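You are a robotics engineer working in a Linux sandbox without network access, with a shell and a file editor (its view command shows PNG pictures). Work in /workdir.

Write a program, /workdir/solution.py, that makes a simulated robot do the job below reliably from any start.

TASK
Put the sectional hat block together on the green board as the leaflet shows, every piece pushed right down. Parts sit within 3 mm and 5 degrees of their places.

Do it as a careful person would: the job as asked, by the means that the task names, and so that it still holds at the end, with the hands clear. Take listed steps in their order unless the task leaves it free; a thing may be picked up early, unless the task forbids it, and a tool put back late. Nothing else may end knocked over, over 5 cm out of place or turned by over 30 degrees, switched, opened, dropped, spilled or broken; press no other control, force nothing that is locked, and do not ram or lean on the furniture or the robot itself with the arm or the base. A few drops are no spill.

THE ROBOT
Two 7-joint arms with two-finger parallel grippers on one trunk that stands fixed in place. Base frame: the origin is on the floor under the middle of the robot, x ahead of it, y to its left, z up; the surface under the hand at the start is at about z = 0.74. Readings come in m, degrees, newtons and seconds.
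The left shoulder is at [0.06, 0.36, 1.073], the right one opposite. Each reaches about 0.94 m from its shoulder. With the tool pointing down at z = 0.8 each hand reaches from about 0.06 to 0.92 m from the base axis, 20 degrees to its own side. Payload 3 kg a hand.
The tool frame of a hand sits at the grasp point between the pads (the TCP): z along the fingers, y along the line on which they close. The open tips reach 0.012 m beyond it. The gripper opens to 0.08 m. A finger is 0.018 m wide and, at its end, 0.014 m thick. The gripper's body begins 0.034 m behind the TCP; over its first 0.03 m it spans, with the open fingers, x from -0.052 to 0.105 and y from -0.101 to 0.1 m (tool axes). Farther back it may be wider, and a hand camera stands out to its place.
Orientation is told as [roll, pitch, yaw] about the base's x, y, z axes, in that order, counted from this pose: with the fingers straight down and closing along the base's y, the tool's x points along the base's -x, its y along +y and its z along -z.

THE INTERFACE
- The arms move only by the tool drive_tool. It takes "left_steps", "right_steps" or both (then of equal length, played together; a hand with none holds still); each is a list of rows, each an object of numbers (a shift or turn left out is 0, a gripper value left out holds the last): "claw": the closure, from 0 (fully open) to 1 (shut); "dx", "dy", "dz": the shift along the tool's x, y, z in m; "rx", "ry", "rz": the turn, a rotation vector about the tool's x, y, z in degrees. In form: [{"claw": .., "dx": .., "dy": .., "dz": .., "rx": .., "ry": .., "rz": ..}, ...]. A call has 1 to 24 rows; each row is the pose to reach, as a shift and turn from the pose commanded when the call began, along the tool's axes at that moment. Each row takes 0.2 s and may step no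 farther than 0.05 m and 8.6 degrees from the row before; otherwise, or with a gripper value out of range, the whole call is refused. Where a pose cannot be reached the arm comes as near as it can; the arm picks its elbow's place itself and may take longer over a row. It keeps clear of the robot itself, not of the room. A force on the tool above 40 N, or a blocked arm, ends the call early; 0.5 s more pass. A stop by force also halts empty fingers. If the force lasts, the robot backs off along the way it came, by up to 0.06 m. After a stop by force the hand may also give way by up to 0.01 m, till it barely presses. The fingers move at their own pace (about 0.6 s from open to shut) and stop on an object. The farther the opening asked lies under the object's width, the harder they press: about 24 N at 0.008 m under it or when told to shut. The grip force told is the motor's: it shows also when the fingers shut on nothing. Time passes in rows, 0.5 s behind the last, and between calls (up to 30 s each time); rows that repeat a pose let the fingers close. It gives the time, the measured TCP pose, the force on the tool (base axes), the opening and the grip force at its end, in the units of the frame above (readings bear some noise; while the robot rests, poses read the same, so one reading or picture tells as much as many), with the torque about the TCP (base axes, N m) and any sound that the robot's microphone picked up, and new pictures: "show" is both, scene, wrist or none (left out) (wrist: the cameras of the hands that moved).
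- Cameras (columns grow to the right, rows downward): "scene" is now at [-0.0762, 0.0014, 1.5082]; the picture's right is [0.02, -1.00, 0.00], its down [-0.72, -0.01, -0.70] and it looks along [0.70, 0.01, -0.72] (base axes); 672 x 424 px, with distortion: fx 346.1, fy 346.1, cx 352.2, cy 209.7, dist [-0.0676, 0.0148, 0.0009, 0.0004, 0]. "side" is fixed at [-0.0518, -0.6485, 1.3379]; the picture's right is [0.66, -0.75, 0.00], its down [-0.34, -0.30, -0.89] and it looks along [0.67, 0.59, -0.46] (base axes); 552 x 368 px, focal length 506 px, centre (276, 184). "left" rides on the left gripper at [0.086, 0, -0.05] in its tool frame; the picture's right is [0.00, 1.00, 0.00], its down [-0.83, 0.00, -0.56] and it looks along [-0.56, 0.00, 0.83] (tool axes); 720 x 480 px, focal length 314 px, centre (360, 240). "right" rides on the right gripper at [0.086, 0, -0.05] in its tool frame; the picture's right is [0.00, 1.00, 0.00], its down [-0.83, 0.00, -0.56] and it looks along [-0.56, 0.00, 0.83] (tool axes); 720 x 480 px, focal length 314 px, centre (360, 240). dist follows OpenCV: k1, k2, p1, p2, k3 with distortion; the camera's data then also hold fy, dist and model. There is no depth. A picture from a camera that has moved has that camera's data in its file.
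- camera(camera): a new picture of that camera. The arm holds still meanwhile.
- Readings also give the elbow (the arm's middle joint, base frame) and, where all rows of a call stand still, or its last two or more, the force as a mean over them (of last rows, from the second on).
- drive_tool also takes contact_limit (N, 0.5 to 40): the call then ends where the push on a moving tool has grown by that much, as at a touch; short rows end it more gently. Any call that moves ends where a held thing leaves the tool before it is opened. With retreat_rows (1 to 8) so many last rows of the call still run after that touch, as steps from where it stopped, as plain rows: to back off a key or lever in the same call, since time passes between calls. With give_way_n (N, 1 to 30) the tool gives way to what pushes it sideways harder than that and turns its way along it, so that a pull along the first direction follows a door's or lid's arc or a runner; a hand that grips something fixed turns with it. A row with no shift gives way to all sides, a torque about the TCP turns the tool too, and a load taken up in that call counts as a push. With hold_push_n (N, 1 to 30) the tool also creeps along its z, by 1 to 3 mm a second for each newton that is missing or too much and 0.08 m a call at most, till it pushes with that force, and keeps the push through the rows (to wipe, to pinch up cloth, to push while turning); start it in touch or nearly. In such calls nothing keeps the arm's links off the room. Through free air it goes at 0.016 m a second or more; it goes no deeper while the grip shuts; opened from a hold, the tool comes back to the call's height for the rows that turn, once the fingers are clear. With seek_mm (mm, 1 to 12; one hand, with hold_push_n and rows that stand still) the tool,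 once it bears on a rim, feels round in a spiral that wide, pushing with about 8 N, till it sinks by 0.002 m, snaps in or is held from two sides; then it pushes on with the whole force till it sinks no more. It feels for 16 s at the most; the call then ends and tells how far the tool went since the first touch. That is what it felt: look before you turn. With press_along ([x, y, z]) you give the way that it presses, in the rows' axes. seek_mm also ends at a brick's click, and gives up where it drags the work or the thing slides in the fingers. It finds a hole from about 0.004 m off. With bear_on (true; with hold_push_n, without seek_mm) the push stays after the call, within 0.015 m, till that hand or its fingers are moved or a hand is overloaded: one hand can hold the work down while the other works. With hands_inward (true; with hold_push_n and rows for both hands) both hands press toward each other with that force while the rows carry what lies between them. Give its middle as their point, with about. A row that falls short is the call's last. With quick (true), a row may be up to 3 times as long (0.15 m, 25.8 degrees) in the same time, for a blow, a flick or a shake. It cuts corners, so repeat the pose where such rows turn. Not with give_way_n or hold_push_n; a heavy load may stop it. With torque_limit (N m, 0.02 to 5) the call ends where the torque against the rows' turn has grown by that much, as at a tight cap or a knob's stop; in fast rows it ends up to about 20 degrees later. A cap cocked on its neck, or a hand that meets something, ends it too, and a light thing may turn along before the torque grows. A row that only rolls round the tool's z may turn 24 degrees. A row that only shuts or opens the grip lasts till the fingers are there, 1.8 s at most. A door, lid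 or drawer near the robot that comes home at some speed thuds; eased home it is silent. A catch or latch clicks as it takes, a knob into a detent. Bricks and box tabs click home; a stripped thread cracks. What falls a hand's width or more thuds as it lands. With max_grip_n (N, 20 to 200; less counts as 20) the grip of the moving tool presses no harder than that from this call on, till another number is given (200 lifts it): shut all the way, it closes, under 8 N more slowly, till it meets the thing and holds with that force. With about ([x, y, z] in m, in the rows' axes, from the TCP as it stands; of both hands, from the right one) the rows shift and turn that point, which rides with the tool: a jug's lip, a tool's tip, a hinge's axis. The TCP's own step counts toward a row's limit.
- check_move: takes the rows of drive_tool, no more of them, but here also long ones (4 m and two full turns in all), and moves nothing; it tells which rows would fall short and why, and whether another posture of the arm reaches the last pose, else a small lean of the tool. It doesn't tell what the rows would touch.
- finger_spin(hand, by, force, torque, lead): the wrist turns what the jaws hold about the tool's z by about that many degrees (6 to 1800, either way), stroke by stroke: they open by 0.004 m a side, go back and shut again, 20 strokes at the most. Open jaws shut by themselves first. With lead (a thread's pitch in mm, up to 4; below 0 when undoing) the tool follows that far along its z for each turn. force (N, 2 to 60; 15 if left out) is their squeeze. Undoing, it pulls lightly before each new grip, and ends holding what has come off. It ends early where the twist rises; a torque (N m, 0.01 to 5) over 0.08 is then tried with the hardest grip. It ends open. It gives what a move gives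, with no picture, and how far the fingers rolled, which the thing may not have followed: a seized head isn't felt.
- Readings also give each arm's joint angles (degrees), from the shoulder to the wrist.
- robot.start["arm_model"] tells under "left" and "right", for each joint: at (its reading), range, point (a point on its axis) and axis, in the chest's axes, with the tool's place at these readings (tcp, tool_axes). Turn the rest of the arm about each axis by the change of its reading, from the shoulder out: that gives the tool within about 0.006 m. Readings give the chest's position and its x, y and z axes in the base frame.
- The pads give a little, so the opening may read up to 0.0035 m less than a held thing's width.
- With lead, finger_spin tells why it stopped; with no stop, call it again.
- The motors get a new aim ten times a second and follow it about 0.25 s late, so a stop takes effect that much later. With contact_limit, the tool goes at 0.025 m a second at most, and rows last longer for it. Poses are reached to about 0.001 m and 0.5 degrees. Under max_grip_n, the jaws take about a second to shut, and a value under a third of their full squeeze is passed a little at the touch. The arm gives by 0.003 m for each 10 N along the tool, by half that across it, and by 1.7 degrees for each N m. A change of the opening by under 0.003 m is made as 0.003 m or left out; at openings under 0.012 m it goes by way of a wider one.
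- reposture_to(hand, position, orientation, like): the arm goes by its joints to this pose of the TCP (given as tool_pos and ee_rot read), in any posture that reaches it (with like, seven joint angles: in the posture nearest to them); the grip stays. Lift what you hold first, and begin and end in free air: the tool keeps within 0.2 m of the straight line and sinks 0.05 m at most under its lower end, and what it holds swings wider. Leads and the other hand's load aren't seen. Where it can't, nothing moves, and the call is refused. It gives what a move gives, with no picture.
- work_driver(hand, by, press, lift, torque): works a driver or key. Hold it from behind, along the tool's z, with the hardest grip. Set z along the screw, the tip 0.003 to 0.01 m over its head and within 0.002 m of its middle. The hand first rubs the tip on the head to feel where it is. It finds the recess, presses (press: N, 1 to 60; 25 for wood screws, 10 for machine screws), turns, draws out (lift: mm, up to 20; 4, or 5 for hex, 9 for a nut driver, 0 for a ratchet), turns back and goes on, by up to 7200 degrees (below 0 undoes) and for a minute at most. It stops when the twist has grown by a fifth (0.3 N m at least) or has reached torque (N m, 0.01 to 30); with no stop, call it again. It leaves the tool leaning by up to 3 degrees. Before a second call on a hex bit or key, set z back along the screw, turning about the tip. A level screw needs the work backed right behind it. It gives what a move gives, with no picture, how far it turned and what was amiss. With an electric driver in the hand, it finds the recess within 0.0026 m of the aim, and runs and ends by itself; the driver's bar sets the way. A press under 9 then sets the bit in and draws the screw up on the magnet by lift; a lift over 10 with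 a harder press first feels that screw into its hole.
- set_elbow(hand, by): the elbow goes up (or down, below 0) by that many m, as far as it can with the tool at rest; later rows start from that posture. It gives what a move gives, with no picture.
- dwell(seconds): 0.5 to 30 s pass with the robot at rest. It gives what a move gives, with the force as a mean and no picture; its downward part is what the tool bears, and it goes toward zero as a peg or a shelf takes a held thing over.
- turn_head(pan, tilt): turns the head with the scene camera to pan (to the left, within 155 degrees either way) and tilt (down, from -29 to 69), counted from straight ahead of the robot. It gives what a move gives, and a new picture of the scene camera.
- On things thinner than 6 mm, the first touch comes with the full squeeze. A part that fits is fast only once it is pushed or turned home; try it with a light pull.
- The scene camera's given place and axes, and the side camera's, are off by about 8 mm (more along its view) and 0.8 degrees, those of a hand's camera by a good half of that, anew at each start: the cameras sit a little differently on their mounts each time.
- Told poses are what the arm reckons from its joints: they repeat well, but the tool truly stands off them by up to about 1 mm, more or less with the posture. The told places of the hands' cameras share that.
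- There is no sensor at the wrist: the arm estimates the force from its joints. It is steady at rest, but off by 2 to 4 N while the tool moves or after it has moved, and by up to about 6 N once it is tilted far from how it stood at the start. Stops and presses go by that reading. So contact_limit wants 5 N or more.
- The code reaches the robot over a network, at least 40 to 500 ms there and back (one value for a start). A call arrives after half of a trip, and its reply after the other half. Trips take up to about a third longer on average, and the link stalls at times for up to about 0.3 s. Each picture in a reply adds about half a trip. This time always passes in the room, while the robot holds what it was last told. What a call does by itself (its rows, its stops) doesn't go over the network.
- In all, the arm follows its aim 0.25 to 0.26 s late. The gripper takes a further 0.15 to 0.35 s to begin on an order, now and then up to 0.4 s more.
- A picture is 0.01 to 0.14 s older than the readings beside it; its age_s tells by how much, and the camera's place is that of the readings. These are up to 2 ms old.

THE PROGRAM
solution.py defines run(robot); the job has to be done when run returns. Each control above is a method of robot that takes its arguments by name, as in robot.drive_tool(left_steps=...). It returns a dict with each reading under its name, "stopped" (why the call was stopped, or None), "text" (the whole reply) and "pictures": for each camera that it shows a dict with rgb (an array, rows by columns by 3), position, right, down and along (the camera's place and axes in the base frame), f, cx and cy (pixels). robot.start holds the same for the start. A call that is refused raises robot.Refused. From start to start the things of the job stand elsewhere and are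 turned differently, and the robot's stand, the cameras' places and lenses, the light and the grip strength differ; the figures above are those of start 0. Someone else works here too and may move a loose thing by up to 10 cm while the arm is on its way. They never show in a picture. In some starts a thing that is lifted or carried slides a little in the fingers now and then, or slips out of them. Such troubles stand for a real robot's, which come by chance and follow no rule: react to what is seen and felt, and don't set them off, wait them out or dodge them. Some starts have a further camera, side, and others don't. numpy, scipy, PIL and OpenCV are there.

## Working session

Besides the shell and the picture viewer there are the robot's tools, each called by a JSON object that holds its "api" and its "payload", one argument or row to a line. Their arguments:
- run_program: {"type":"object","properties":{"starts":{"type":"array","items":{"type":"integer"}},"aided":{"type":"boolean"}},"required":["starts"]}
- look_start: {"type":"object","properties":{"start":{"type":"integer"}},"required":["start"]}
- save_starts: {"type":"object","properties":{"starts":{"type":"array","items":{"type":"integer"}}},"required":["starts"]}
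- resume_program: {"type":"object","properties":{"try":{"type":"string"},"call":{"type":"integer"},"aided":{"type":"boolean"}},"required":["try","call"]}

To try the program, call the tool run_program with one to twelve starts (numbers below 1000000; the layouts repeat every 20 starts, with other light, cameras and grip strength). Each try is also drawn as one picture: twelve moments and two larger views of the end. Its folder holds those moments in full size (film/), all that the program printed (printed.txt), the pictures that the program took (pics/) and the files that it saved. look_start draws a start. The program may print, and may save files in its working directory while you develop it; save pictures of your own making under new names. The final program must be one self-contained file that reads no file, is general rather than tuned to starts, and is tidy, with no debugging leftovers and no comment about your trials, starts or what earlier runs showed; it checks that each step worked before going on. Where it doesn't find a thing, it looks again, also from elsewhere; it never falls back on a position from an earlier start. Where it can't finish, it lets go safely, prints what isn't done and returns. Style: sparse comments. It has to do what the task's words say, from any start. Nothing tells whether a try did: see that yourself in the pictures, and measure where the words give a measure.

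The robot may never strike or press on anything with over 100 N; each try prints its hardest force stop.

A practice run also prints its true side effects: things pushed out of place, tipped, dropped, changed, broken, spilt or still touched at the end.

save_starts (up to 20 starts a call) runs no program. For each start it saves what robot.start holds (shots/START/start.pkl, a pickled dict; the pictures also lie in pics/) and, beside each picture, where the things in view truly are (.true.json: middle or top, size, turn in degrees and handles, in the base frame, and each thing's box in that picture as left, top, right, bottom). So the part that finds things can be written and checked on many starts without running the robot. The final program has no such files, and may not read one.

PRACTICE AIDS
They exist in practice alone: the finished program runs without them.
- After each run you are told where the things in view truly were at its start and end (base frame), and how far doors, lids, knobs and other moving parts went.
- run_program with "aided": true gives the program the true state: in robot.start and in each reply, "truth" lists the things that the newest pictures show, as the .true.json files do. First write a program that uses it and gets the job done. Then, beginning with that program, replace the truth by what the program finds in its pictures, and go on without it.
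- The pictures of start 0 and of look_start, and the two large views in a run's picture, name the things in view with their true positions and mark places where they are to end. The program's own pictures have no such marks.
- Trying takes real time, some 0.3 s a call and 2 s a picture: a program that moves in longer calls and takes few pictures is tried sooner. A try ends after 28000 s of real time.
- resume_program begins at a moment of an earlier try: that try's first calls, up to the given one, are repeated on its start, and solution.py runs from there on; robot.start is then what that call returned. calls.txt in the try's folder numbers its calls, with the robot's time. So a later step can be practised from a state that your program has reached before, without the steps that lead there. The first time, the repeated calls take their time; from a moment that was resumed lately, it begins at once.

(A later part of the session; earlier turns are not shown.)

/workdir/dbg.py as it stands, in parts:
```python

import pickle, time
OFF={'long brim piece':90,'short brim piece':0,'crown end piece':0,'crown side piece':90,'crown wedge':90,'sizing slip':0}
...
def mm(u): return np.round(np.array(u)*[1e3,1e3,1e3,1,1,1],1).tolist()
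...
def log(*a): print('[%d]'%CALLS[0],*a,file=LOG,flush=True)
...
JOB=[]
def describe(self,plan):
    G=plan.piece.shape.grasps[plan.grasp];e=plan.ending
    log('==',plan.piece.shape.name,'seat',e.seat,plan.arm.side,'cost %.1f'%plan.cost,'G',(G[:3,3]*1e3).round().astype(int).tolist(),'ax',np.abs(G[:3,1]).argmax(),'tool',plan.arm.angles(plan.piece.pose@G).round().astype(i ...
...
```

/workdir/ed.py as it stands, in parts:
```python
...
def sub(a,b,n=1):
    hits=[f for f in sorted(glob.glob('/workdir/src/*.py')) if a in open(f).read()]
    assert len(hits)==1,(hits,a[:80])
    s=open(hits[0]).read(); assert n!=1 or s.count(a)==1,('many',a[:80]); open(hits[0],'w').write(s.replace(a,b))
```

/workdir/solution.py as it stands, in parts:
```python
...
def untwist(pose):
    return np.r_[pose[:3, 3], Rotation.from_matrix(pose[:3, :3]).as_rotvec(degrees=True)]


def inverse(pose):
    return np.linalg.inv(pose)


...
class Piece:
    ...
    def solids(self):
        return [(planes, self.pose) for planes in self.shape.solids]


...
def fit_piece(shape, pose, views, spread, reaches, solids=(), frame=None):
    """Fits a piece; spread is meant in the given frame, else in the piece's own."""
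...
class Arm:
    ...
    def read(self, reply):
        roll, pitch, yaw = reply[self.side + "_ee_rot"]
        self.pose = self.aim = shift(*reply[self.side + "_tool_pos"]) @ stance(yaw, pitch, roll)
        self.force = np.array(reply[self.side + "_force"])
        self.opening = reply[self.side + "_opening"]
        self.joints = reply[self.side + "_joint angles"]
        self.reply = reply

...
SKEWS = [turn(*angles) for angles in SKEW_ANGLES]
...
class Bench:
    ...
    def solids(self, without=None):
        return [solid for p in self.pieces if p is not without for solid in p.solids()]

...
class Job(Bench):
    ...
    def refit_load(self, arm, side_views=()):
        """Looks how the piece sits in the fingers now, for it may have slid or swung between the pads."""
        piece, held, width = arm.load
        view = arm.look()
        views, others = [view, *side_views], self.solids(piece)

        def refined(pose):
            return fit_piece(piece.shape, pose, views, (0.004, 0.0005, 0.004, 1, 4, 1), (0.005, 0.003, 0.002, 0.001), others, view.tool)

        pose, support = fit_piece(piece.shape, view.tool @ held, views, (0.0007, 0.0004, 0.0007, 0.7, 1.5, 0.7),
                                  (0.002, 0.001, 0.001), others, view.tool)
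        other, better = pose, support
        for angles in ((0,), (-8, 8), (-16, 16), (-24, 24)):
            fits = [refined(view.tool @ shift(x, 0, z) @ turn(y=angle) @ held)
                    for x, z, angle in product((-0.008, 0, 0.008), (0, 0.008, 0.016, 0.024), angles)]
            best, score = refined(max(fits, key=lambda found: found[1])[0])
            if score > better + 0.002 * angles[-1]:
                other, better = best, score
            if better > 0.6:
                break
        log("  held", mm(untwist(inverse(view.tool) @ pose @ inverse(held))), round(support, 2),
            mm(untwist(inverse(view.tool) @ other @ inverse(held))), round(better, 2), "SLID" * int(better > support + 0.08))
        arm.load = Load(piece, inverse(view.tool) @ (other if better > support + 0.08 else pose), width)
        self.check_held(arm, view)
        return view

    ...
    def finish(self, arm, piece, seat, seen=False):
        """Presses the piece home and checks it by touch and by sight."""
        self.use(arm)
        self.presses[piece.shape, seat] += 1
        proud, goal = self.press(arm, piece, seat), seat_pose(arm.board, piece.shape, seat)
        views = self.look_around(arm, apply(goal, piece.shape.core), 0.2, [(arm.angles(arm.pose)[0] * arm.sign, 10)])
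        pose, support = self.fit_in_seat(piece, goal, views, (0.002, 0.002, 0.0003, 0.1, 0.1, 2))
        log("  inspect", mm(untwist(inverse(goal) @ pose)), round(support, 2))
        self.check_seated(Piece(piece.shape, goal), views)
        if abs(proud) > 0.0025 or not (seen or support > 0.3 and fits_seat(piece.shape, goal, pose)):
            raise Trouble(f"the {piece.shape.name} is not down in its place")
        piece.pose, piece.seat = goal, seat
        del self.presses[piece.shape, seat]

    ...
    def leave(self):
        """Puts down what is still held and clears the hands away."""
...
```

```bash
cd /workdir && cat src/a_geom.py src/aa_hand.py src/c_view.py
```

```text
"""Builds the sectional hat block on its board with two arms and their hand cameras."""
from collections import Counter, namedtuple
from contextlib import suppress
from itertools import permutations, product

import cv2
import numpy as np
from scipy.ndimage import gaussian_filter1d
from scipy.optimize import least_squares
from scipy.spatial import ConvexHull
from scipy.spatial.transform import Rotation

TABLE_Z = 0.74
BOARD_SIZE = (0.245, 0.27, 0.018)
CROWN_AXES = (0.074, 0.088)
BRIM_AXES = (0.117, 0.131)
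CROWN_HEIGHT = 0.075
BRIM_HEIGHT = 0.024
SLOT_FLOOR = 0.005
FLAT = (0.006, 0.006, 0.0004, 0.1, 0.1, 5)
NUDGED = (0.003, 0.003, 0.002, 2, 2, 3)
FREE = (0.005, 0.005, 0.005, 5, 5, 5)
UP = np.array([0.0, 0.0, 1.0])
TOOL_DOWN = np.diag([-1.0, 1.0, -1.0, 1.0])


# Rigid poses are 4 x 4 matrices; lengths are in m and angles in degrees.

def shift(x=0.0, y=0.0, z=0.0):
    pose = np.eye(4)
    pose[:3, 3] = x, y, z
    return pose


def moved(poses, offsets):
    """Poses shifted along the base's axes."""
    offsets = np.asarray(offsets)
    steps = np.zeros((*offsets.shape[:-1], 4, 4))
    steps[..., :3, 3] = offsets
    return poses + steps


def turn(x=0.0, y=0.0, z=0.0):
    pose = np.eye(4)
    pose[:3, :3] = Rotation.from_rotvec([x, y, z], degrees=True).as_matrix()
    return pose


def twist(six):
    return shift(*six[:3]) @ turn(*six[3:])


def untwist(pose):
    return np.r_[pose[:3, 3], Rotation.from_matrix(pose[:3, :3]).as_rotvec(degrees=True)]


def inverse(pose):
    return np.linalg.inv(pose)


def stance(yaw=0.0, pitch=0.0, roll=0.0):
    """Tool orientation; a positive pitch raises the hand camera."""
    return turn(z=yaw) @ turn(y=pitch) @ turn(x=roll) @ TOOL_DOWN


def leaning(yaw, x, y):
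    """Tool orientation as a yaw and then a lean about the base's level axes."""
    return turn(x, y) @ stance(yaw)


def apply(pose, points):
    origin = pose[..., None, :3, 3] if pose.ndim > 2 else pose[:3, 3]
    return np.asarray(points) @ pose[..., :3, :3].swapaxes(-1, -2) + origin


def flat_pose(x, y, z, yaw):
    return shift(x, y, z) @ turn(z=yaw)


def yaw_of(pose):
    return np.degrees(np.arctan2(pose[1, 0] - pose[0, 1], pose[0, 0] + pose[1, 1]))


def tilt_of(pose):
    return np.degrees(np.arccos(np.clip(pose[..., 2, 2], -1, 1)))


def is_near(pose, other, within, degrees):
    error = untwist(inverse(pose) @ other)
    return np.linalg.norm(error[:3]) < within and np.linalg.norm(error[3:]) < degrees


def polyline(stops, count):
    """Points along straight legs, about count of them in all, that include every stop but the first."""
    stops = np.array(stops, float)
    lengths = np.linalg.norm(np.diff(stops, axis=0), axis=1)
    step = max(lengths.sum() / (count - len(lengths)), 0.004)
    return [point for a, b, length in zip(stops, stops[1:], lengths)
            for point in np.linspace(a, b, int(length / step) + 2)[1:]]


def poses_along(stops, step):
    """Tool poses through stops of position, yaw and lean, with a soft beginning and end."""
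    legs = np.diff(stops, axis=0)
    rows = np.maximum(np.linalg.norm(legs[:, :3], axis=1) / step, np.linalg.norm(legs[:, 3:], axis=1) / 7)
    rows = np.r_[0, np.cumsum(rows + 1e-9)]
    count = int(rows[-1]) + 1
    marks = np.r_[0.4, np.arange(1, count), count - 0.4, count] if count > 2 else np.arange(count) + 1.0
    columns = [np.interp(marks * rows[-1] / count, rows, column) for column in np.transpose(stops)]
    return [shift(*row[:3]) @ leaning(*row[3:]) for row in zip(*columns)]


def wrap(angle, period=360.0):
    return (angle + period / 2) % period - period / 2


def unit(vectors):
    return vectors / (np.linalg.norm(vectors, axis=-1, keepdims=True) + 1e-12)


def dots(a, b):
    return (a * b).sum(-1)


def box_corners(xs, ys, zs):
    return np.array(list(product(xs, ys, zs)), float)


def hull_planes(points):
    return np.unique(ConvexHull(points).equations.round(5), axis=0)


def chords(planes, starts, directions):
    """Where lines enter and leave a convex solid, in multiples of their directions."""
    rate = directions @ planes[:, :3].T
    rate = np.where(np.abs(rate) < 1e-9, 1e-9, rate)
    cut = -(starts @ planes[:, :3].T + planes[:, 3]) / rate
    return np.where(rate < 0, cut, -np.inf).max(-1), np.where(rate > 0, cut, np.inf).min(-1)



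# Boxes around the hand's body, rear housing, camera and wrist, in the tool frame.
HAND_BOXES = (((-0.028, 0.028), (-0.104, 0.104), (-0.1, -0.032)), ((-0.054, -0.028), (-0.07, 0.07), (-0.09, -0.04)),
              ((0.03, 0.107), (-0.02, 0.02), (-0.085, -0.038)), ((-0.06, 0.06), (-0.06, 0.06), (-0.25, -0.1)))
PAD = box_corners(np.linspace(-0.008, 0.008, 5), (0,), np.linspace(-0.007, 0.011, 10))


def finger_corners(opening):
    """Convex parts of both fingers."""
    parts = []
    for side in (-1, 1):
        pad = box_corners((-0.009, 0.009), side * (opening / 2 + np.array([0, 0.014])), (-0.008, 0.012))
        root = box_corners((-0.0105, 0.0105), side * (opening / 2 + np.array([0.006, 0.026])), (-0.034,))
        parts += [pad, np.vstack([pad[pad[:, 2] < 0], root])]
    return parts


def hand_outline():
    """Points on the hand, and for each how it moves along the tool's y as the fingers open."""
    body = []
    for box in HAND_BOXES:
        spacing = 0.011 if box[2][1] > -0.05 else 0.04
        xs, ys = (np.linspace(a, b, int((b - a) / spacing) + 2) for a, b in box[:2])
        body += [box_corners(xs, ys, box[2][1:]), box_corners(box[0], ys[::2], np.linspace(*box[2], 4)[:-1])]
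    finger = np.vstack([box_corners((-0.009, 0, 0.009), (0, 0.007, 0.014), (0.012,))] + [
        box_corners((-0.01, 0.01), (inner, outer), (z,))
        for inner, outer, z in ((0, 0.015, -0.002), (0.002, 0.018, -0.014), (0.004, 0.022, -0.024))])
    points = np.vstack(body + [finger, finger * [1, -1, 1]])
    spread = np.zeros(len(points))
    spread[-2 * len(finger):] = np.repeat([0.5, -0.5], len(finger))
    return points, spread[:, None] * [0, 1, 0]


HAND_POINTS, HAND_SPREAD = hand_outline()


def hand_points(opening):
    return HAND_POINTS + np.minimum(opening, 0.08)[..., None, None] * HAND_SPREAD


def hand_gap(points, opening=None):
    """How far a set of points keeps from all that the hand sweeps along its z; with an opening, the fingers count."""
    x, y, z = points[..., 0], np.abs(points[..., 1]), points[..., 2]
    gaps = [np.max([xs[0] - x, x - xs[1], y - ys[1], z - zs[1]], 0) for xs, ys, zs in HAND_BOXES]
    if opening is not None:
        gaps.append(np.max([np.abs(x) - 0.0105, y - np.asarray(opening)[..., None] / 2 - 0.026, z - 0.012], 0))
    return np.min(gaps, (0, -1))

class View:
    """One picture with its camera; pose is the told one until a mount correction is put on."""

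    def __init__(self, picture, mount=None, balance=1.0):
        self.rgb = (picture["rgb"] / balance).astype(np.float32)
        u, _, vt = np.linalg.svd(np.column_stack([picture[k] for k in ("right", "down", "along")]))
        self.told = shift(*picture["position"])
        self.told[:3, :3] = u @ vt
        self.pose = self.told if mount is None else self.told @ mount
        self.focal = np.array([picture["f"], picture.get("fy", picture["f"])])
        self.centre = np.array([picture["cx"], picture["cy"]]) - 0.5
        self.radial = picture.get("dist", (0.0, 0.0))[:2]
        self.tool = None
        self.solids = []
        self.fingers = np.zeros(self.rgb.shape[:2], np.uint8)

    def project(self, points, pose=None):
        pose = self.pose if pose is None else pose
        local = (points - pose[:3, 3]) @ pose[:3, :3]
        ray = np.clip(local[..., :2] / np.maximum(local[..., 2:], 1e-3), -3, 3)
        r2 = (ray ** 2).sum(-1, keepdims=True)
        return ray * (1 + self.radial[0] * r2 + self.radial[1] * r2 ** 2) * self.focal + self.centre

    def sample(self, image, pixels):
        pixels = pixels.astype(np.float32)
        return cv2.remap(image, pixels[..., 0], pixels[..., 1], cv2.INTER_LINEAR, borderMode=cv2.BORDER_REPLICATE)

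    def contains(self, pixels, margin=4):
        return ((pixels > margin) & (pixels < np.array(self.rgb.shape[1::-1]) - 1 - margin)).all(-1)

    def profiles(self, pixels, normals, steps):
        """Colours along each normal, averaged over a short stretch of the edge."""
        along = np.stack([normals[:, 1], -normals[:, 0]], 1)[:, None]
        line = pixels[:, None] + steps[None, :, None] * normals[:, None]
        return sum(self.sample(self.rgb, line + k * along) for k in (-1.5, 0, 1.5)) / 3


# The band of redness, log((R + 15) / (G + 15)) with the table as grey, that each wood shows at these levels of R.
RED_LEVELS = (0, 30, 60, 150, 200, 255)
TINTS = {"light": ((0, 0.12, 0.12, 0.1, 0.06, 0.03), (0.1, 0.33, 0.27, 0.23, 0.19, 0.14)),
         "dark": ((0, 0.2, 0.2, 0.15, 0.11, 0.1), (0.1, 0.58, 0.5, 0.42, 0.35, 0.2)),
         "red": ((0, 0.4, 0.48, 0.42, 0.32, 0.25), (0.1, 1.0, 1.1, 0.9, 0.8, 0.7))}


def likeness(colours, wood):
    """How well colours fit a wood, from 0 to 1; near black and in glare nothing can be told."""
    red = colours[..., 0]
    tint = np.log((red + 15) / (colours[..., 1] + 15))
    low, high = (np.interp(red, RED_LEVELS, band) for band in TINTS[wood])
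    fit = np.clip(0.5 + np.minimum(tint - low, high - tint) / 0.05, 0, 1)
    return 0.3 + (fit - 0.3) * np.clip(np.minimum(red - 6, 250 - colours[..., 1]) / 30, 0, 1)


def plane_grid(low, high, z, step):
    xs, ys = (np.arange(low[i], high[i], step) for i in (0, 1))
    return np.stack(np.meshgrid(xs, ys, [z], indexing="ij"), -1)[:, :, 0]


def best_peaks(response, trust, steps, reach):
    """Per row, the place and clearness (0 to 1) of the best local peak, near and trusted ones preferred."""
    left, mid, right, trust = response[:, :-2], response[:, 1:-1], response[:, 2:], trust[:, 1:-1]
    away = np.abs(steps[1:-1]) / np.reshape(reach, (-1, 1))
    merit = np.where((mid > left) & (mid >= right) & (away <= 1), trust * mid / (3 + mid) * (1 - 0.6 * away ** 2), 0)
    best = np.arange(len(mid)), merit.argmax(1)
    a, b, c = left[best], mid[best], right[best]
    fine = np.clip((a - c) / (2 * (a - 2 * b + c) - 1e-9), -0.5, 0.5)
    return steps[best[1] + 1] + fine * (steps[1] - steps[0]), (merit[best] > 0) * trust[best] * np.clip(b - 0.3, 0, 1)


def image_normals(view, points, tangents):
    pixels = view.project(points)
    along = unit(view.project(points + 1e-3 * tangents) - pixels)
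    return pixels, np.stack([-along[:, 1], along[:, 0]], 1)


def board_lines():
    """Points and directions on the white outline that is painted on the board."""
    points, tangents = [], []
    t = np.linspace(0, 2 * np.pi, 120, endpoint=False)
    for a, b in (CROWN_AXES, BRIM_AXES):
        points.append(np.c_[a * np.cos(t), b * np.sin(t)])
        tangents.append(np.c_[-a * np.sin(t), b * np.cos(t)])
    strokes = [((-0.06, y), (0.06, y), 20) for y in (-0.03, -0.023, 0.023, 0.03)]
    strokes += [((x, -0.017), (x, 0.017), 8) for x in (-0.018, 0.018)]
    for corner in np.array(list(product((-1, 1), repeat=2))) / np.sqrt(2):
        strokes.append((corner * np.add(CROWN_AXES, 0.005), corner * np.add(BRIM_AXES, -0.005), 8))
    for start, end, count in strokes:
        points.append(np.linspace(start, end, count))
        tangents.append(np.tile(np.subtract(end, start), (count, 1)))
    return tuple(np.pad(a, ((0, 0), (0, 1))) for a in (np.vstack(points), unit(np.vstack(tangents))))


LINE_POINTS, LINE_TANGENTS = board_lines()


def search_board(view, low, high, step=0.002):
    """Coarse pose of the board in one picture, and how well its white lines match there."""
    grid = plane_grid(np.subtract(low, 0.14), np.add(high, 0.14), TABLE_Z + BOARD_SIZE[2], step)
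    pixels = view.project(grid)
    grey = np.log(view.sample(view.rgb.mean(2), pixels) + 20)
    ridge = cv2.morphologyEx(grey, cv2.MORPH_TOPHAT, np.ones((7, 7), np.uint8))
    ridge = cv2.GaussianBlur(np.minimum(ridge, 0.4) * view.contains(pixels), (0, 0), 1.0)
    ridge += np.random.default_rng(0).normal(0, 0.01, ridge.shape).astype(np.float32)
    half = int(0.14 / step)
    best = (-1.0, None)
    for yaw in range(-90, 90, 4):
        stencil = np.zeros((2 * half + 1,) * 2, np.float32)
        cells = (apply(turn(z=yaw), LINE_POINTS)[:, :2] / step).round().astype(int) + half
        stencil[cells[:, 0], cells[:, 1]] = 1
        match = cv2.matchTemplate(ridge, cv2.GaussianBlur(stencil, (0, 0), 1.5), cv2.TM_CCOEFF_NORMED)
        _, score, _, (j, i) = cv2.minMaxLoc(match)
        if score > best[0]:
            best = (score, flat_pose(*grid[i + half, j + half], yaw))
    return best


def hidden(eye, points, solids):
    """Which points have one of the convex solids (planes, pose) between them and the eye."""
    blocked, rays = np.zeros(len(points), bool), points - eye
    for planes, pose in solids:
        enter, leave = chords(planes @ inverse(pose), eye, rays)
        blocked |= np.maximum(enter, 0) < np.minimum(leave, 1) - 0.002 / np.linalg.norm(rays, axis=1)
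    return blocked
```

```bash
cd /workdir && cat src/d_fit.py src/e_find.py; cat ed.py; python -m pyflakes --version 2>&1 | head -1
```

```text
# Model points with the pixels and normals at which they were found, how clearly, and the search width.
Match = namedtuple("Match", "points pixels normals strength width")


def match_marks(view, pose, points, tangents, reach, solids, respond):
    """Searches across each point's line, within reach (m), for the best peak of a response."""
    eye, world = view.pose[:3, 3], apply(pose, points)
    pixels, normals = image_normals(view, world, tangents @ pose[:3, :3].T)
    seen = np.nonzero(view.contains(pixels))[0]
    seen = seen[~hidden(eye, world[seen], [*solids, *view.solids])]
    if len(seen) < 5:
        return []
    pixels, normals = pixels[seen], normals[seen]
    width = np.clip(reach * view.focal[0] / np.linalg.norm(world[seen] - eye, axis=1), 1.5, 25)
    steps = np.arange(-width.max() - 6, width.max() + 6, 0.5)
    offset, strength = best_peaks(*respond(view.profiles(pixels, normals, steps), seen), steps, width)
    return [Match(points[seen], pixels + offset[:, None] * normals, normals, strength, width)]


def ridge_response(colours, _):
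    ridge = -150 * gaussian_filter1d(np.log(colours.mean(2) + 30), 3.2, axis=1, order=2)
    return np.maximum(ridge, 0), np.ones_like(ridge)


def match_piece(view, shape, pose, reach, solids):
    eye = apply(inverse(pose), view.pose[:3, 3])
    index, outline = shape.visible(eye)
    points, tangents = shape.points[index], shape.tangents[index]
    # Directions are chosen so that the image normals point out of the piece.
    tangents = tangents * np.sign(dots(np.cross(points - eye, tangents), shape.faces[index].sum(1)) + 1e-12)[:, None]

    def respond(colours, seen):
        slope = gaussian_filter1d(colours, 2.0, axis=1, order=1)
        tint = slope - slope.mean(2, keepdims=True)
        edge = 50 * np.sqrt(slope.mean(2) ** 2 + 2 * (tint ** 2).sum(2)) / (colours.mean((1, 2))[:, None] + 25)
        wood = likeness(colours, shape.wood)
        inside, outside = np.roll(wood, 4, axis=1), np.roll(wood, -4, axis=1)
        return edge, (0.15 + 0.85 * inside) * np.where(outline[seen, None], 1 - 0.4 * outside, 0.3 + 0.7 * outside)

    return match_marks(view, pose, points, tangents, reach, solids, respond)


def match_board(view, board, reach, seated=(), solids=()):
    """Finds the white lines and the edges of the seated pieces; all points are in the board's frame."""
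    placed = [Piece(p.shape, seat_pose(board, p.shape, p.seat)) for p in seated]
    solids = [*solids, *(solid for piece in placed for solid in piece.solids())]
    widened = [(planes - [0, 0, 0, 0.003], pose) for planes, pose in solids]
    matches = match_marks(view, board, LINE_POINTS, LINE_TANGENTS, reach, widened, ridge_response)
    for piece in placed:
        matches += [match._replace(points=apply(inverse(board) @ piece.pose, match.points))
                    for match in match_piece(view, piece.shape, piece.pose, reach, solids)]
    return matches


def pose_rows(view, pose, points, normals):
    """How far points move along their image normals per unit of twist in the pose's frame."""
    world = apply(pose, points)
    base = view.project(world)
    slope = np.stack([dots(view.project(world + 1e-5 * pose[:3, i]) - base, normals) for i in range(3)], 1) / 1e-5
    return np.c_[slope, np.cross(points, slope) * np.pi / 180]


def fit(matcher, pose, views, spread, reaches):
    """Draws a pose onto the marks found in the views; spread says how free its six components are.
    Returns the pose and the share of the marks that the pictures bear out."""
    prior, spread, support = pose, np.asarray(spread, float), 0.0
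    for reach in reaches:
        found = [(view, match) for view in views for match in matcher(view, pose, reach)]
        if not found:
            return pose, 0.0
        strength, width = (np.concatenate([match[k] for _, match in found]) for k in (3, 4))
        rows = np.vstack([pose_rows(view, pose, m.points, m.normals) for view, m in found]) * spread
        for _ in range(4):
            errors = np.concatenate([dots(view.project(apply(pose, m.points)) - m.pixels, m.normals) for view, m in found])
            weights = 30 * len(views) / len(errors) * strength / (1 + (errors / np.maximum(0.25 * width, 0.5)) ** 2)
            pull = rows.T @ (weights * errors) + untwist(inverse(prior) @ pose) / spread
            pose = pose @ twist(-spread * np.linalg.solve(rows.T @ (rows * weights[:, None]) + np.eye(6), pull))
        support = np.mean(strength * np.exp(-0.5 * errors ** 2))
    return pose, support


def fit_piece(shape, pose, views, spread, reaches, solids=(), frame=None):
    """Fits a piece; spread is meant in the given frame, else in the piece's own."""
    frame = pose if frame is None else frame
    offset = inverse(frame) @ pose

    def matcher(view, at, reach):
        return [match._replace(points=apply(offset, match.points))
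                for match in match_piece(view, shape, at @ offset, reach, solids)]

    frame, support = fit(matcher, frame, views, spread, reaches)
    return frame @ offset, support


def fit_board(board, views, spread, reaches, seated=(), solids=()):
    return fit(lambda view, at, reach: match_board(view, at, reach, seated, solids), board, views, spread, reaches)


def calibrate(views, board):
    """Fits the camera's mount and the board's pose to several pictures of the empty board."""
    found = []
    for view in views:
        _, seen = search_board(view, board[:2, 3] - 0.035, board[:2, 3] + 0.035)
        seen = seen @ turn(z=180 * round((yaw_of(board) - yaw_of(seen)) / 180))
        seen, _ = fit_board(seen, [view], [0.01, 0.01, 0.01, 1, 1, 3], (0.006, 0.004, 0.002, 0.001))
        found += [(view, match) for match in match_board(view, seen, 0.001)]
    prior = np.r_[np.zeros(6), board[:2, 3], TABLE_Z + BOARD_SIZE[2], yaw_of(board)]
    spread = np.r_[0.004, 0.004, 0.008, [0.5] * 3, 0.1, 0.1, 0.0007, 20.0]
    strength = np.concatenate([match.strength for _, match in found])

    def misfit(x):
        mount, pose = twist(x[:6]), flat_pose(*x[6:])
        return np.concatenate([dots(view.project(apply(pose, m.points), view.told @ mount) - m.pixels, m.normals)
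                               for view, m in found])

    def cost(x, scale):
        error = misfit(x)
        return np.r_[0.2 * strength * error / np.sqrt(1 + np.abs(error) / scale), (x - prior) / spread]

    guess = prior
    for scale in (5.0, 0.7):
        guess = least_squares(cost, guess, args=(scale,), x_scale="jac").x
    return twist(guess[:6]), flat_pose(*guess[6:]), np.mean(strength * (np.abs(misfit(guess)) < 1.5))


def table_tint(views, board):
    """The colour of the table in front of the board, scaled to a green of 1."""
    grid = apply(board, plane_grid((-0.25, -0.3), (-0.15, 0.3), -BOARD_SIZE[2], 0.005))
    colours = np.vstack([view.sample(view.rgb, view.project(grid))[view.contains(view.project(grid))] for view in views]) + 1
    return np.median(colours / colours[:, 1:2], 0) if len(colours) else 1.0


class Hull:
    """For each wood, the space that shows its colour from all sides."""
    CELL = 0.004

    def __init__(self, views, board, low, high):
        self.low = np.array([*low, TABLE_Z - self.CELL])
        axes = [np.arange(a, b, self.CELL) for a, b in zip(self.low, (*high, TABLE_Z + 0.2))]
        self.grid, seen = np.stack(np.meshgrid(*axes, indexing="ij"), -1), []
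        for view in views:
            colours = cv2.GaussianBlur(view.rgb, (0, 0), 1.0)
            woods = np.stack([likeness(colours, wood) for wood in TINTS], -1)
            # A piece of another wood may be in front, so that counts for a little.
            woods = np.maximum(woods, 0.4 * woods.max(-1, keepdims=True)).astype(np.float32)
            woods[view.fingers > 0] = np.nan
            pixels = view.project(self.grid.reshape(len(self.grid), -1, 3))
            seen.append(np.where(view.contains(pixels, 1)[..., None], view.sample(woods, pixels), np.nan))
        self.filled = np.nan_to_num(np.sort(seen, 0)[:3].mean(0)).reshape(*self.grid.shape[:3], -1)
        self.filled[(edge_distance(board, self.grid) < 0) | (self.grid[..., 2] < furniture_height(board, self.grid) - 0.001)] = 0

    def erase(self, piece):
        near = np.linalg.norm(self.grid - apply(piece.pose, piece.shape.core), axis=-1) < 0.11
        near[near] = piece.shape.contains(apply(inverse(piece.pose), self.grid[near]), 0.004)
        self.filled[near] = 0

    def score(self, shape, poses, count):
        """High where the piece's surface is in the hull and its surroundings are not."""
        some = slice(None, None, len(shape.points) // count + 1)
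        points, normals = shape.points[some], unit(shape.faces[some].sum(1))
        shells = np.vstack([points - 0.002 * normals, points + 0.008 * normals])
        cells = (poses[:, :3, :3] @ shells.T + (poses[:, :3, 3] - self.low)[..., None]) / self.CELL + 0.5
        index = np.ravel_multi_index(tuple(cells.astype(int).swapaxes(0, 1)), self.grid.shape[:3], "clip")
        inside, outside = self.filled[..., list(TINTS).index(shape.wood)].ravel()[index].reshape(len(poses), 2, -1).mean(2).T
        return inside - 0.6 * outside

    def climb(self, shape, poses, freedom, rng):
        """Improves each pose by random steps; gives the scores and poses, the best first."""
        for size in np.geomspace(1.5, 0.25, 10):
            steps = rng.normal(size=(16, 6)) * freedom * size * [1, 1, 1, 1.5, 1.5, 1.5]
            steps = np.array([np.eye(4)] + [shape.turned(np.eye(4), twist(step)) for step in steps])
            tries = poses[:, None] @ steps
            scores = self.score(shape, tries.reshape(-1, 4, 4), 100).reshape(len(poses), -1)
            poses = tries[np.arange(len(poses)), scores.argmax(1)]
        order = np.argsort(-scores.max(1))
        return scores.max(1)[order], poses[order]

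    def places(self, shape, tumbled):
        """Spots where the piece may be, each with the clearly different poses that it may have there."""
        rng, count = np.random.default_rng(0), 40000 if tumbled else 15000
        filled = self.filled[..., list(TINTS).index(shape.wood)] > 0.6
        height = TABLE_Z + SLOT_FLOOR * (shape is SLIP) + shape.core[2]
        cores = self.grid[filled & (tumbled or np.abs(self.grid[..., 2] - height) < 0.6 * self.CELL)]
        if not len(cores):
            return []
        cores, turns = rng.choice(cores, count), rng.normal(size=(count, 4))
        if tumbled:
            turns[::2, :2] *= 0.25
        else:
            turns[:, :2], cores[:, 2] = 0, height
        poses = np.tile(np.eye(4), (count, 1, 1))
        poses[:, :3, :3], poses[:, :3, 3] = Rotation.from_quat(turns).as_matrix(), cores
        poses = poses @ shift(*-shape.core)
        freedom = np.multiply(FREE, [1] * 6 if tumbled else [1, 1, 0, 0, 0, 1])
        order = np.argsort(-self.score(shape, poses, 50))
        cells = (cores[order, :2] / 0.04).round()
        best = np.concatenate([order[(cells == cell).all(1)][:25] for cell in np.unique(cells[:300], axis=0)])
        spots = []
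        for score, pose in zip(*self.climb(shape, poses[best], freedom, rng)):
            core = apply(pose, shape.core)
            if score > 0.35 and len(spots) < 5 and all(np.linalg.norm(core - other) > 0.025 for other, _ in spots):
                twins = [shape.turned(pose, turn(*angles))
                         for angles in Rotation.create_group("O" if tumbled else "C4").as_rotvec(degrees=True)]
                scores, twins = self.climb(shape, np.array([pose] + twins), freedom / 2, rng)
                kept = []
                for twin in twins[scores > scores[0] - 0.13]:
                    if len(kept) < 10 and not any(is_near(twin, other, 1, 30) for other in kept):
                        kept.append(twin)
                spots.append((core, kept))
        return [poses for _, poses in spots]


FLIPS = (np.eye(4), turn(x=180), turn(y=180), turn(z=180))


def overlap(shape, pose, solids):
    """The share of a piece that would lie inside other things."""
    points = apply(pose, shape.points - 0.003 * unit(shape.faces.sum(1)))
    inside = [(apply(inverse(at), points) @ planes[:, :3].T + planes[:, 3] < 0).all(1) for planes, at in solids]
    return np.any(inside, 0).mean()


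def poses_at_seat(shape, seat, relief):
    """Poses of a piece that sticks in its seat or leans near it."""
    leaning = np.array([shape.turned(seat @ shift(x), turn(y=angle))
                        for x, angle in product((-0.045, -0.03, -0.015, 0, 0.015), (-90, -55, -25, 0, 25, 55, 90))])
    leaning = moved(leaning, np.outer(-0.003 - relief.clearance(leaning, shape.skin), UP))
    return [*leaning, *moved(seat, np.outer(np.arange(0, shape.height, 0.01), UP))]


def locate(shape, hull, views, solids, relief=None, seats=()):
    """The pose in which the pictures bear the piece out best, with its support. Given the relief,
    the piece may also have tumbled or may stick in one of the seats."""

    def refined(pose, spread):
        frame = shift(*apply(pose, shape.core))
        pose, support = fit_piece(shape, pose, views, spread, (0.008, 0.005, 0.003, 0.002, 0.002), solids, frame)
        return pose, support - overlap(shape, pose, solids)

    def settled(pose):
        pose, support = refined(pose, FREE)
        if shape.holes and pose[2, 2] < 0:
            pose, support = refined(pose @ shift(z=shape.height) @ turn(x=180), FREE)
        flat = laid_flat(shape, pose)
        propped = relief.clearance(pose, shape.skin) < 0.004 and not is_near(pose, flat, 0.005, 4)
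        return [(pose, support - 0.05)] * int(propped) + [refined(flat, FLAT) for _ in range(int(is_near(pose, flat, 0.012, 12)))]

    def rounds():
        for poses in hull.places(shape, False):
            yield [refined(pose, FLAT) for pose in poses]
        if relief:
            for poses in hull.places(shape, True):
                yield [found for pose in poses for found in settled(pose)]
            for seat in seats:
                yield [found for pose in poses_at_seat(shape, seat, relief) for found in settled(pose)]

    best = (None, 0.0)
    for fits in rounds():
        for count, turns in ((5, FLIPS[:1]), (2, FLIPS), (4, FLIPS[:1])) if relief else ():
            fits.sort(key=lambda found: -found[1])
            fits += [found for pose, _ in fits[:count] for flip in turns for found in settled(shape.turned(pose, flip))]
        best = max([best, *fits], key=lambda found: found[1])
        if best[1] > (0.75 if relief else 0.62):
            break
    return best
import glob
def sub(a,b,n=1):
    hits=[f for f in sorted(glob.glob('/workdir/src/*.py')) if a in open(f).read()]
    assert len(hits)==1,(hits,a[:80])
    s=open(hits[0]).read(); assert n!=1 or s.count(a)==1,('many',a[:80]); open(hits[0],'w').write(s.replace(a,b))
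python3.13: No module named pyflakes
```

```bash
cd /workdir && python - <<'E'
from ed import sub
sub('''            except (Trouble, self.robot.Refused) as trouble:
                troubles[shape] += 1 if isinstance(trouble, Mishap) else 2
                unsure = True
                log("TROUBLE", trouble)
                if troubles[shape] > 24 or self.searches > 2:
                    raise
''','''            except Exception as trouble:
                troubles[shape] += 1 if isinstance(trouble, Mishap) else 2
                unsure = True
                log("TROUBLE", trouble, "" if isinstance(trouble, Trouble) else traceback.format_exc())
                if troubles[shape] > 24 or self.searches > 2:
                    raise
                print(f"Looking again: {trouble}.")
''')
sub('''    except (Trouble, robot.Refused) as trouble:
        print(f"Stopped: {trouble}.")
    finally:
        job.leave()
''','''    except Exception as trouble:
        print(f"Stopped: {trouble}.")
    job.leave()
''')
sub('''        pose, support = fit_piece(shape, view.tool @ SKEWS[skew] @ inverse(view.tool) @ piece.pose, [view],
                                  (0.0007, 0.003, 0.0007, 0.7, 0.5, 3), (0.003, 0.002, 0.001, 0.001), self.solids(piece), view.tool)
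        log("  shut", mm(untwist(inverse(piece.pose) @ pose)), round(support, 2), arm.opening)
''','''        pose, _ = fit_piece(shape, view.tool @ SKEWS[skew] @ inverse(view.tool) @ piece.pose, [view],
                            (0.0007, 0.003, 0.0007, 0.7, 0.5, 3), (0.003, 0.002, 0.001, 0.001), self.solids(piece), view.tool)
        log("  shut", mm(untwist(inverse(piece.pose) @ pose)), round(_, 2), arm.opening)
''')
E
sed -i 's/^import pickle, time/import pickle, time, traceback/' dbg.py
cat > strip.py <<'E'
# strip.py : src -> solution.py without any debugging call
import ast,glob,re,builtins
s=''.join(open(f).read() for f in sorted(glob.glob('/workdir/src/*.py')))
drop=set()
for n in ast.walk(ast.parse(s)):
    if isinstance(n,ast.Expr) and isinstance(n.value,ast.Call):
        f=n.value.func;name=f.id if isinstance(f,ast.Name) else getattr(f,'attr','')
        if name in('log','found','check_held','check_seated','describe'): drop|=set(range(n.lineno-1,n.end_lineno))
s='\n'.join(l for i,l in enumerate(s.split('\n')) if i not in drop)
s=re.sub(r'\n{4,}','\n\n\n',s)
s=re.sub(r'(?<=[^\n])\n\n(?=(class|def) )','\n\n\n',s)
s=s.replace('degrees.\n\n\ndef','degrees.\n\ndef')
t=ast.parse(s);open('/workdir/solution.py','w').write(s)
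names=[n for n in ast.walk(t) if isinstance(n,ast.Name)]
loads={n.id for n in names if isinstance(n.ctx,ast.Load)};stores={n.id for n in names if isinstance(n.ctx,ast.Store)}
defs={n.name for n in ast.walk(t) if isinstance(n,(ast.FunctionDef,ast.ClassDef))}
args={n.arg for n in ast.walk(t) if isinstance(n,ast.arg)}|{n.name for n in ast.walk(t) if isinstance(n,ast.ExceptHandler)}
imps={(a.asname or a.name) for n in ast.walk(t) if isinstance(n,(ast.Import,ast.ImportFrom)) for a in n.names}
attrs={n.attr for n in ast.walk(t) if isinstance(n,ast.Attribute) and isinstance(n.ctx,ast.Load)}
print('undefined',loads-stores-defs-args-imps-set(dir(builtins)))
print('unused',{n for n in (stores|defs|imps)-loads-attrs if n not in('_','run','__init__')},{n.attr for n in ast.walk(t) if isinstance(n,ast.Attribute) and isinstance(n.ctx,ast.Store)}-attrs)
for f in ast.walk(t):
    if isinstance(f,ast.FunctionDef):
        N=[n for n in ast.walk(f) if isinstance(n,ast.Name)]
        u=({n.id for n in N if isinstance(n.ctx,ast.Store)}|{a.arg for a in f.args.args})-{n.id for n in N if isinstance(n.ctx,ast.Load)}-{'_','self'}
        if u: print('unused in',f.name,u)
print(len(s.split('\n')),'lines; longest',max(map(len,s.split('\n'))))
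E
python strip.py; time python -c "import solution"; cp -r src src_v5; grep -n -i -E "log\(|truth|start [0-9]|trial|open\(" solution.py
```

```text
undefined set()
unused set() {'force'}
1764 lines; longest 137
433:# The band of redness, log((R + 15) / (G + 15)) with the table as grey, that each wood shows at these levels of R.
443:    tint = np.log((red + 15) / (colours[..., 1] + 15))
495:    grey = np.log(view.sample(view.rgb.mean(2), pixels) + 20)
541:    ridge = -150 * gaussian_filter1d(np.log(colours.mean(2) + 30), 3.2, axis=1, order=2)
real	0m2.901s
user	0m2.384s
sys	0m0.554s
```

```bash
cd /workdir && grep -n "\.force" dbg.py aid.py inject.py; python - <<'E'
from ed import sub
sub('''        self.force = np.array(reply[self.side + "_force"])
''','')
E
python strip.py; cp solution.py final_v1.py
```

```text
undefined set()
unused set() set()
1763 lines; longest 137
```

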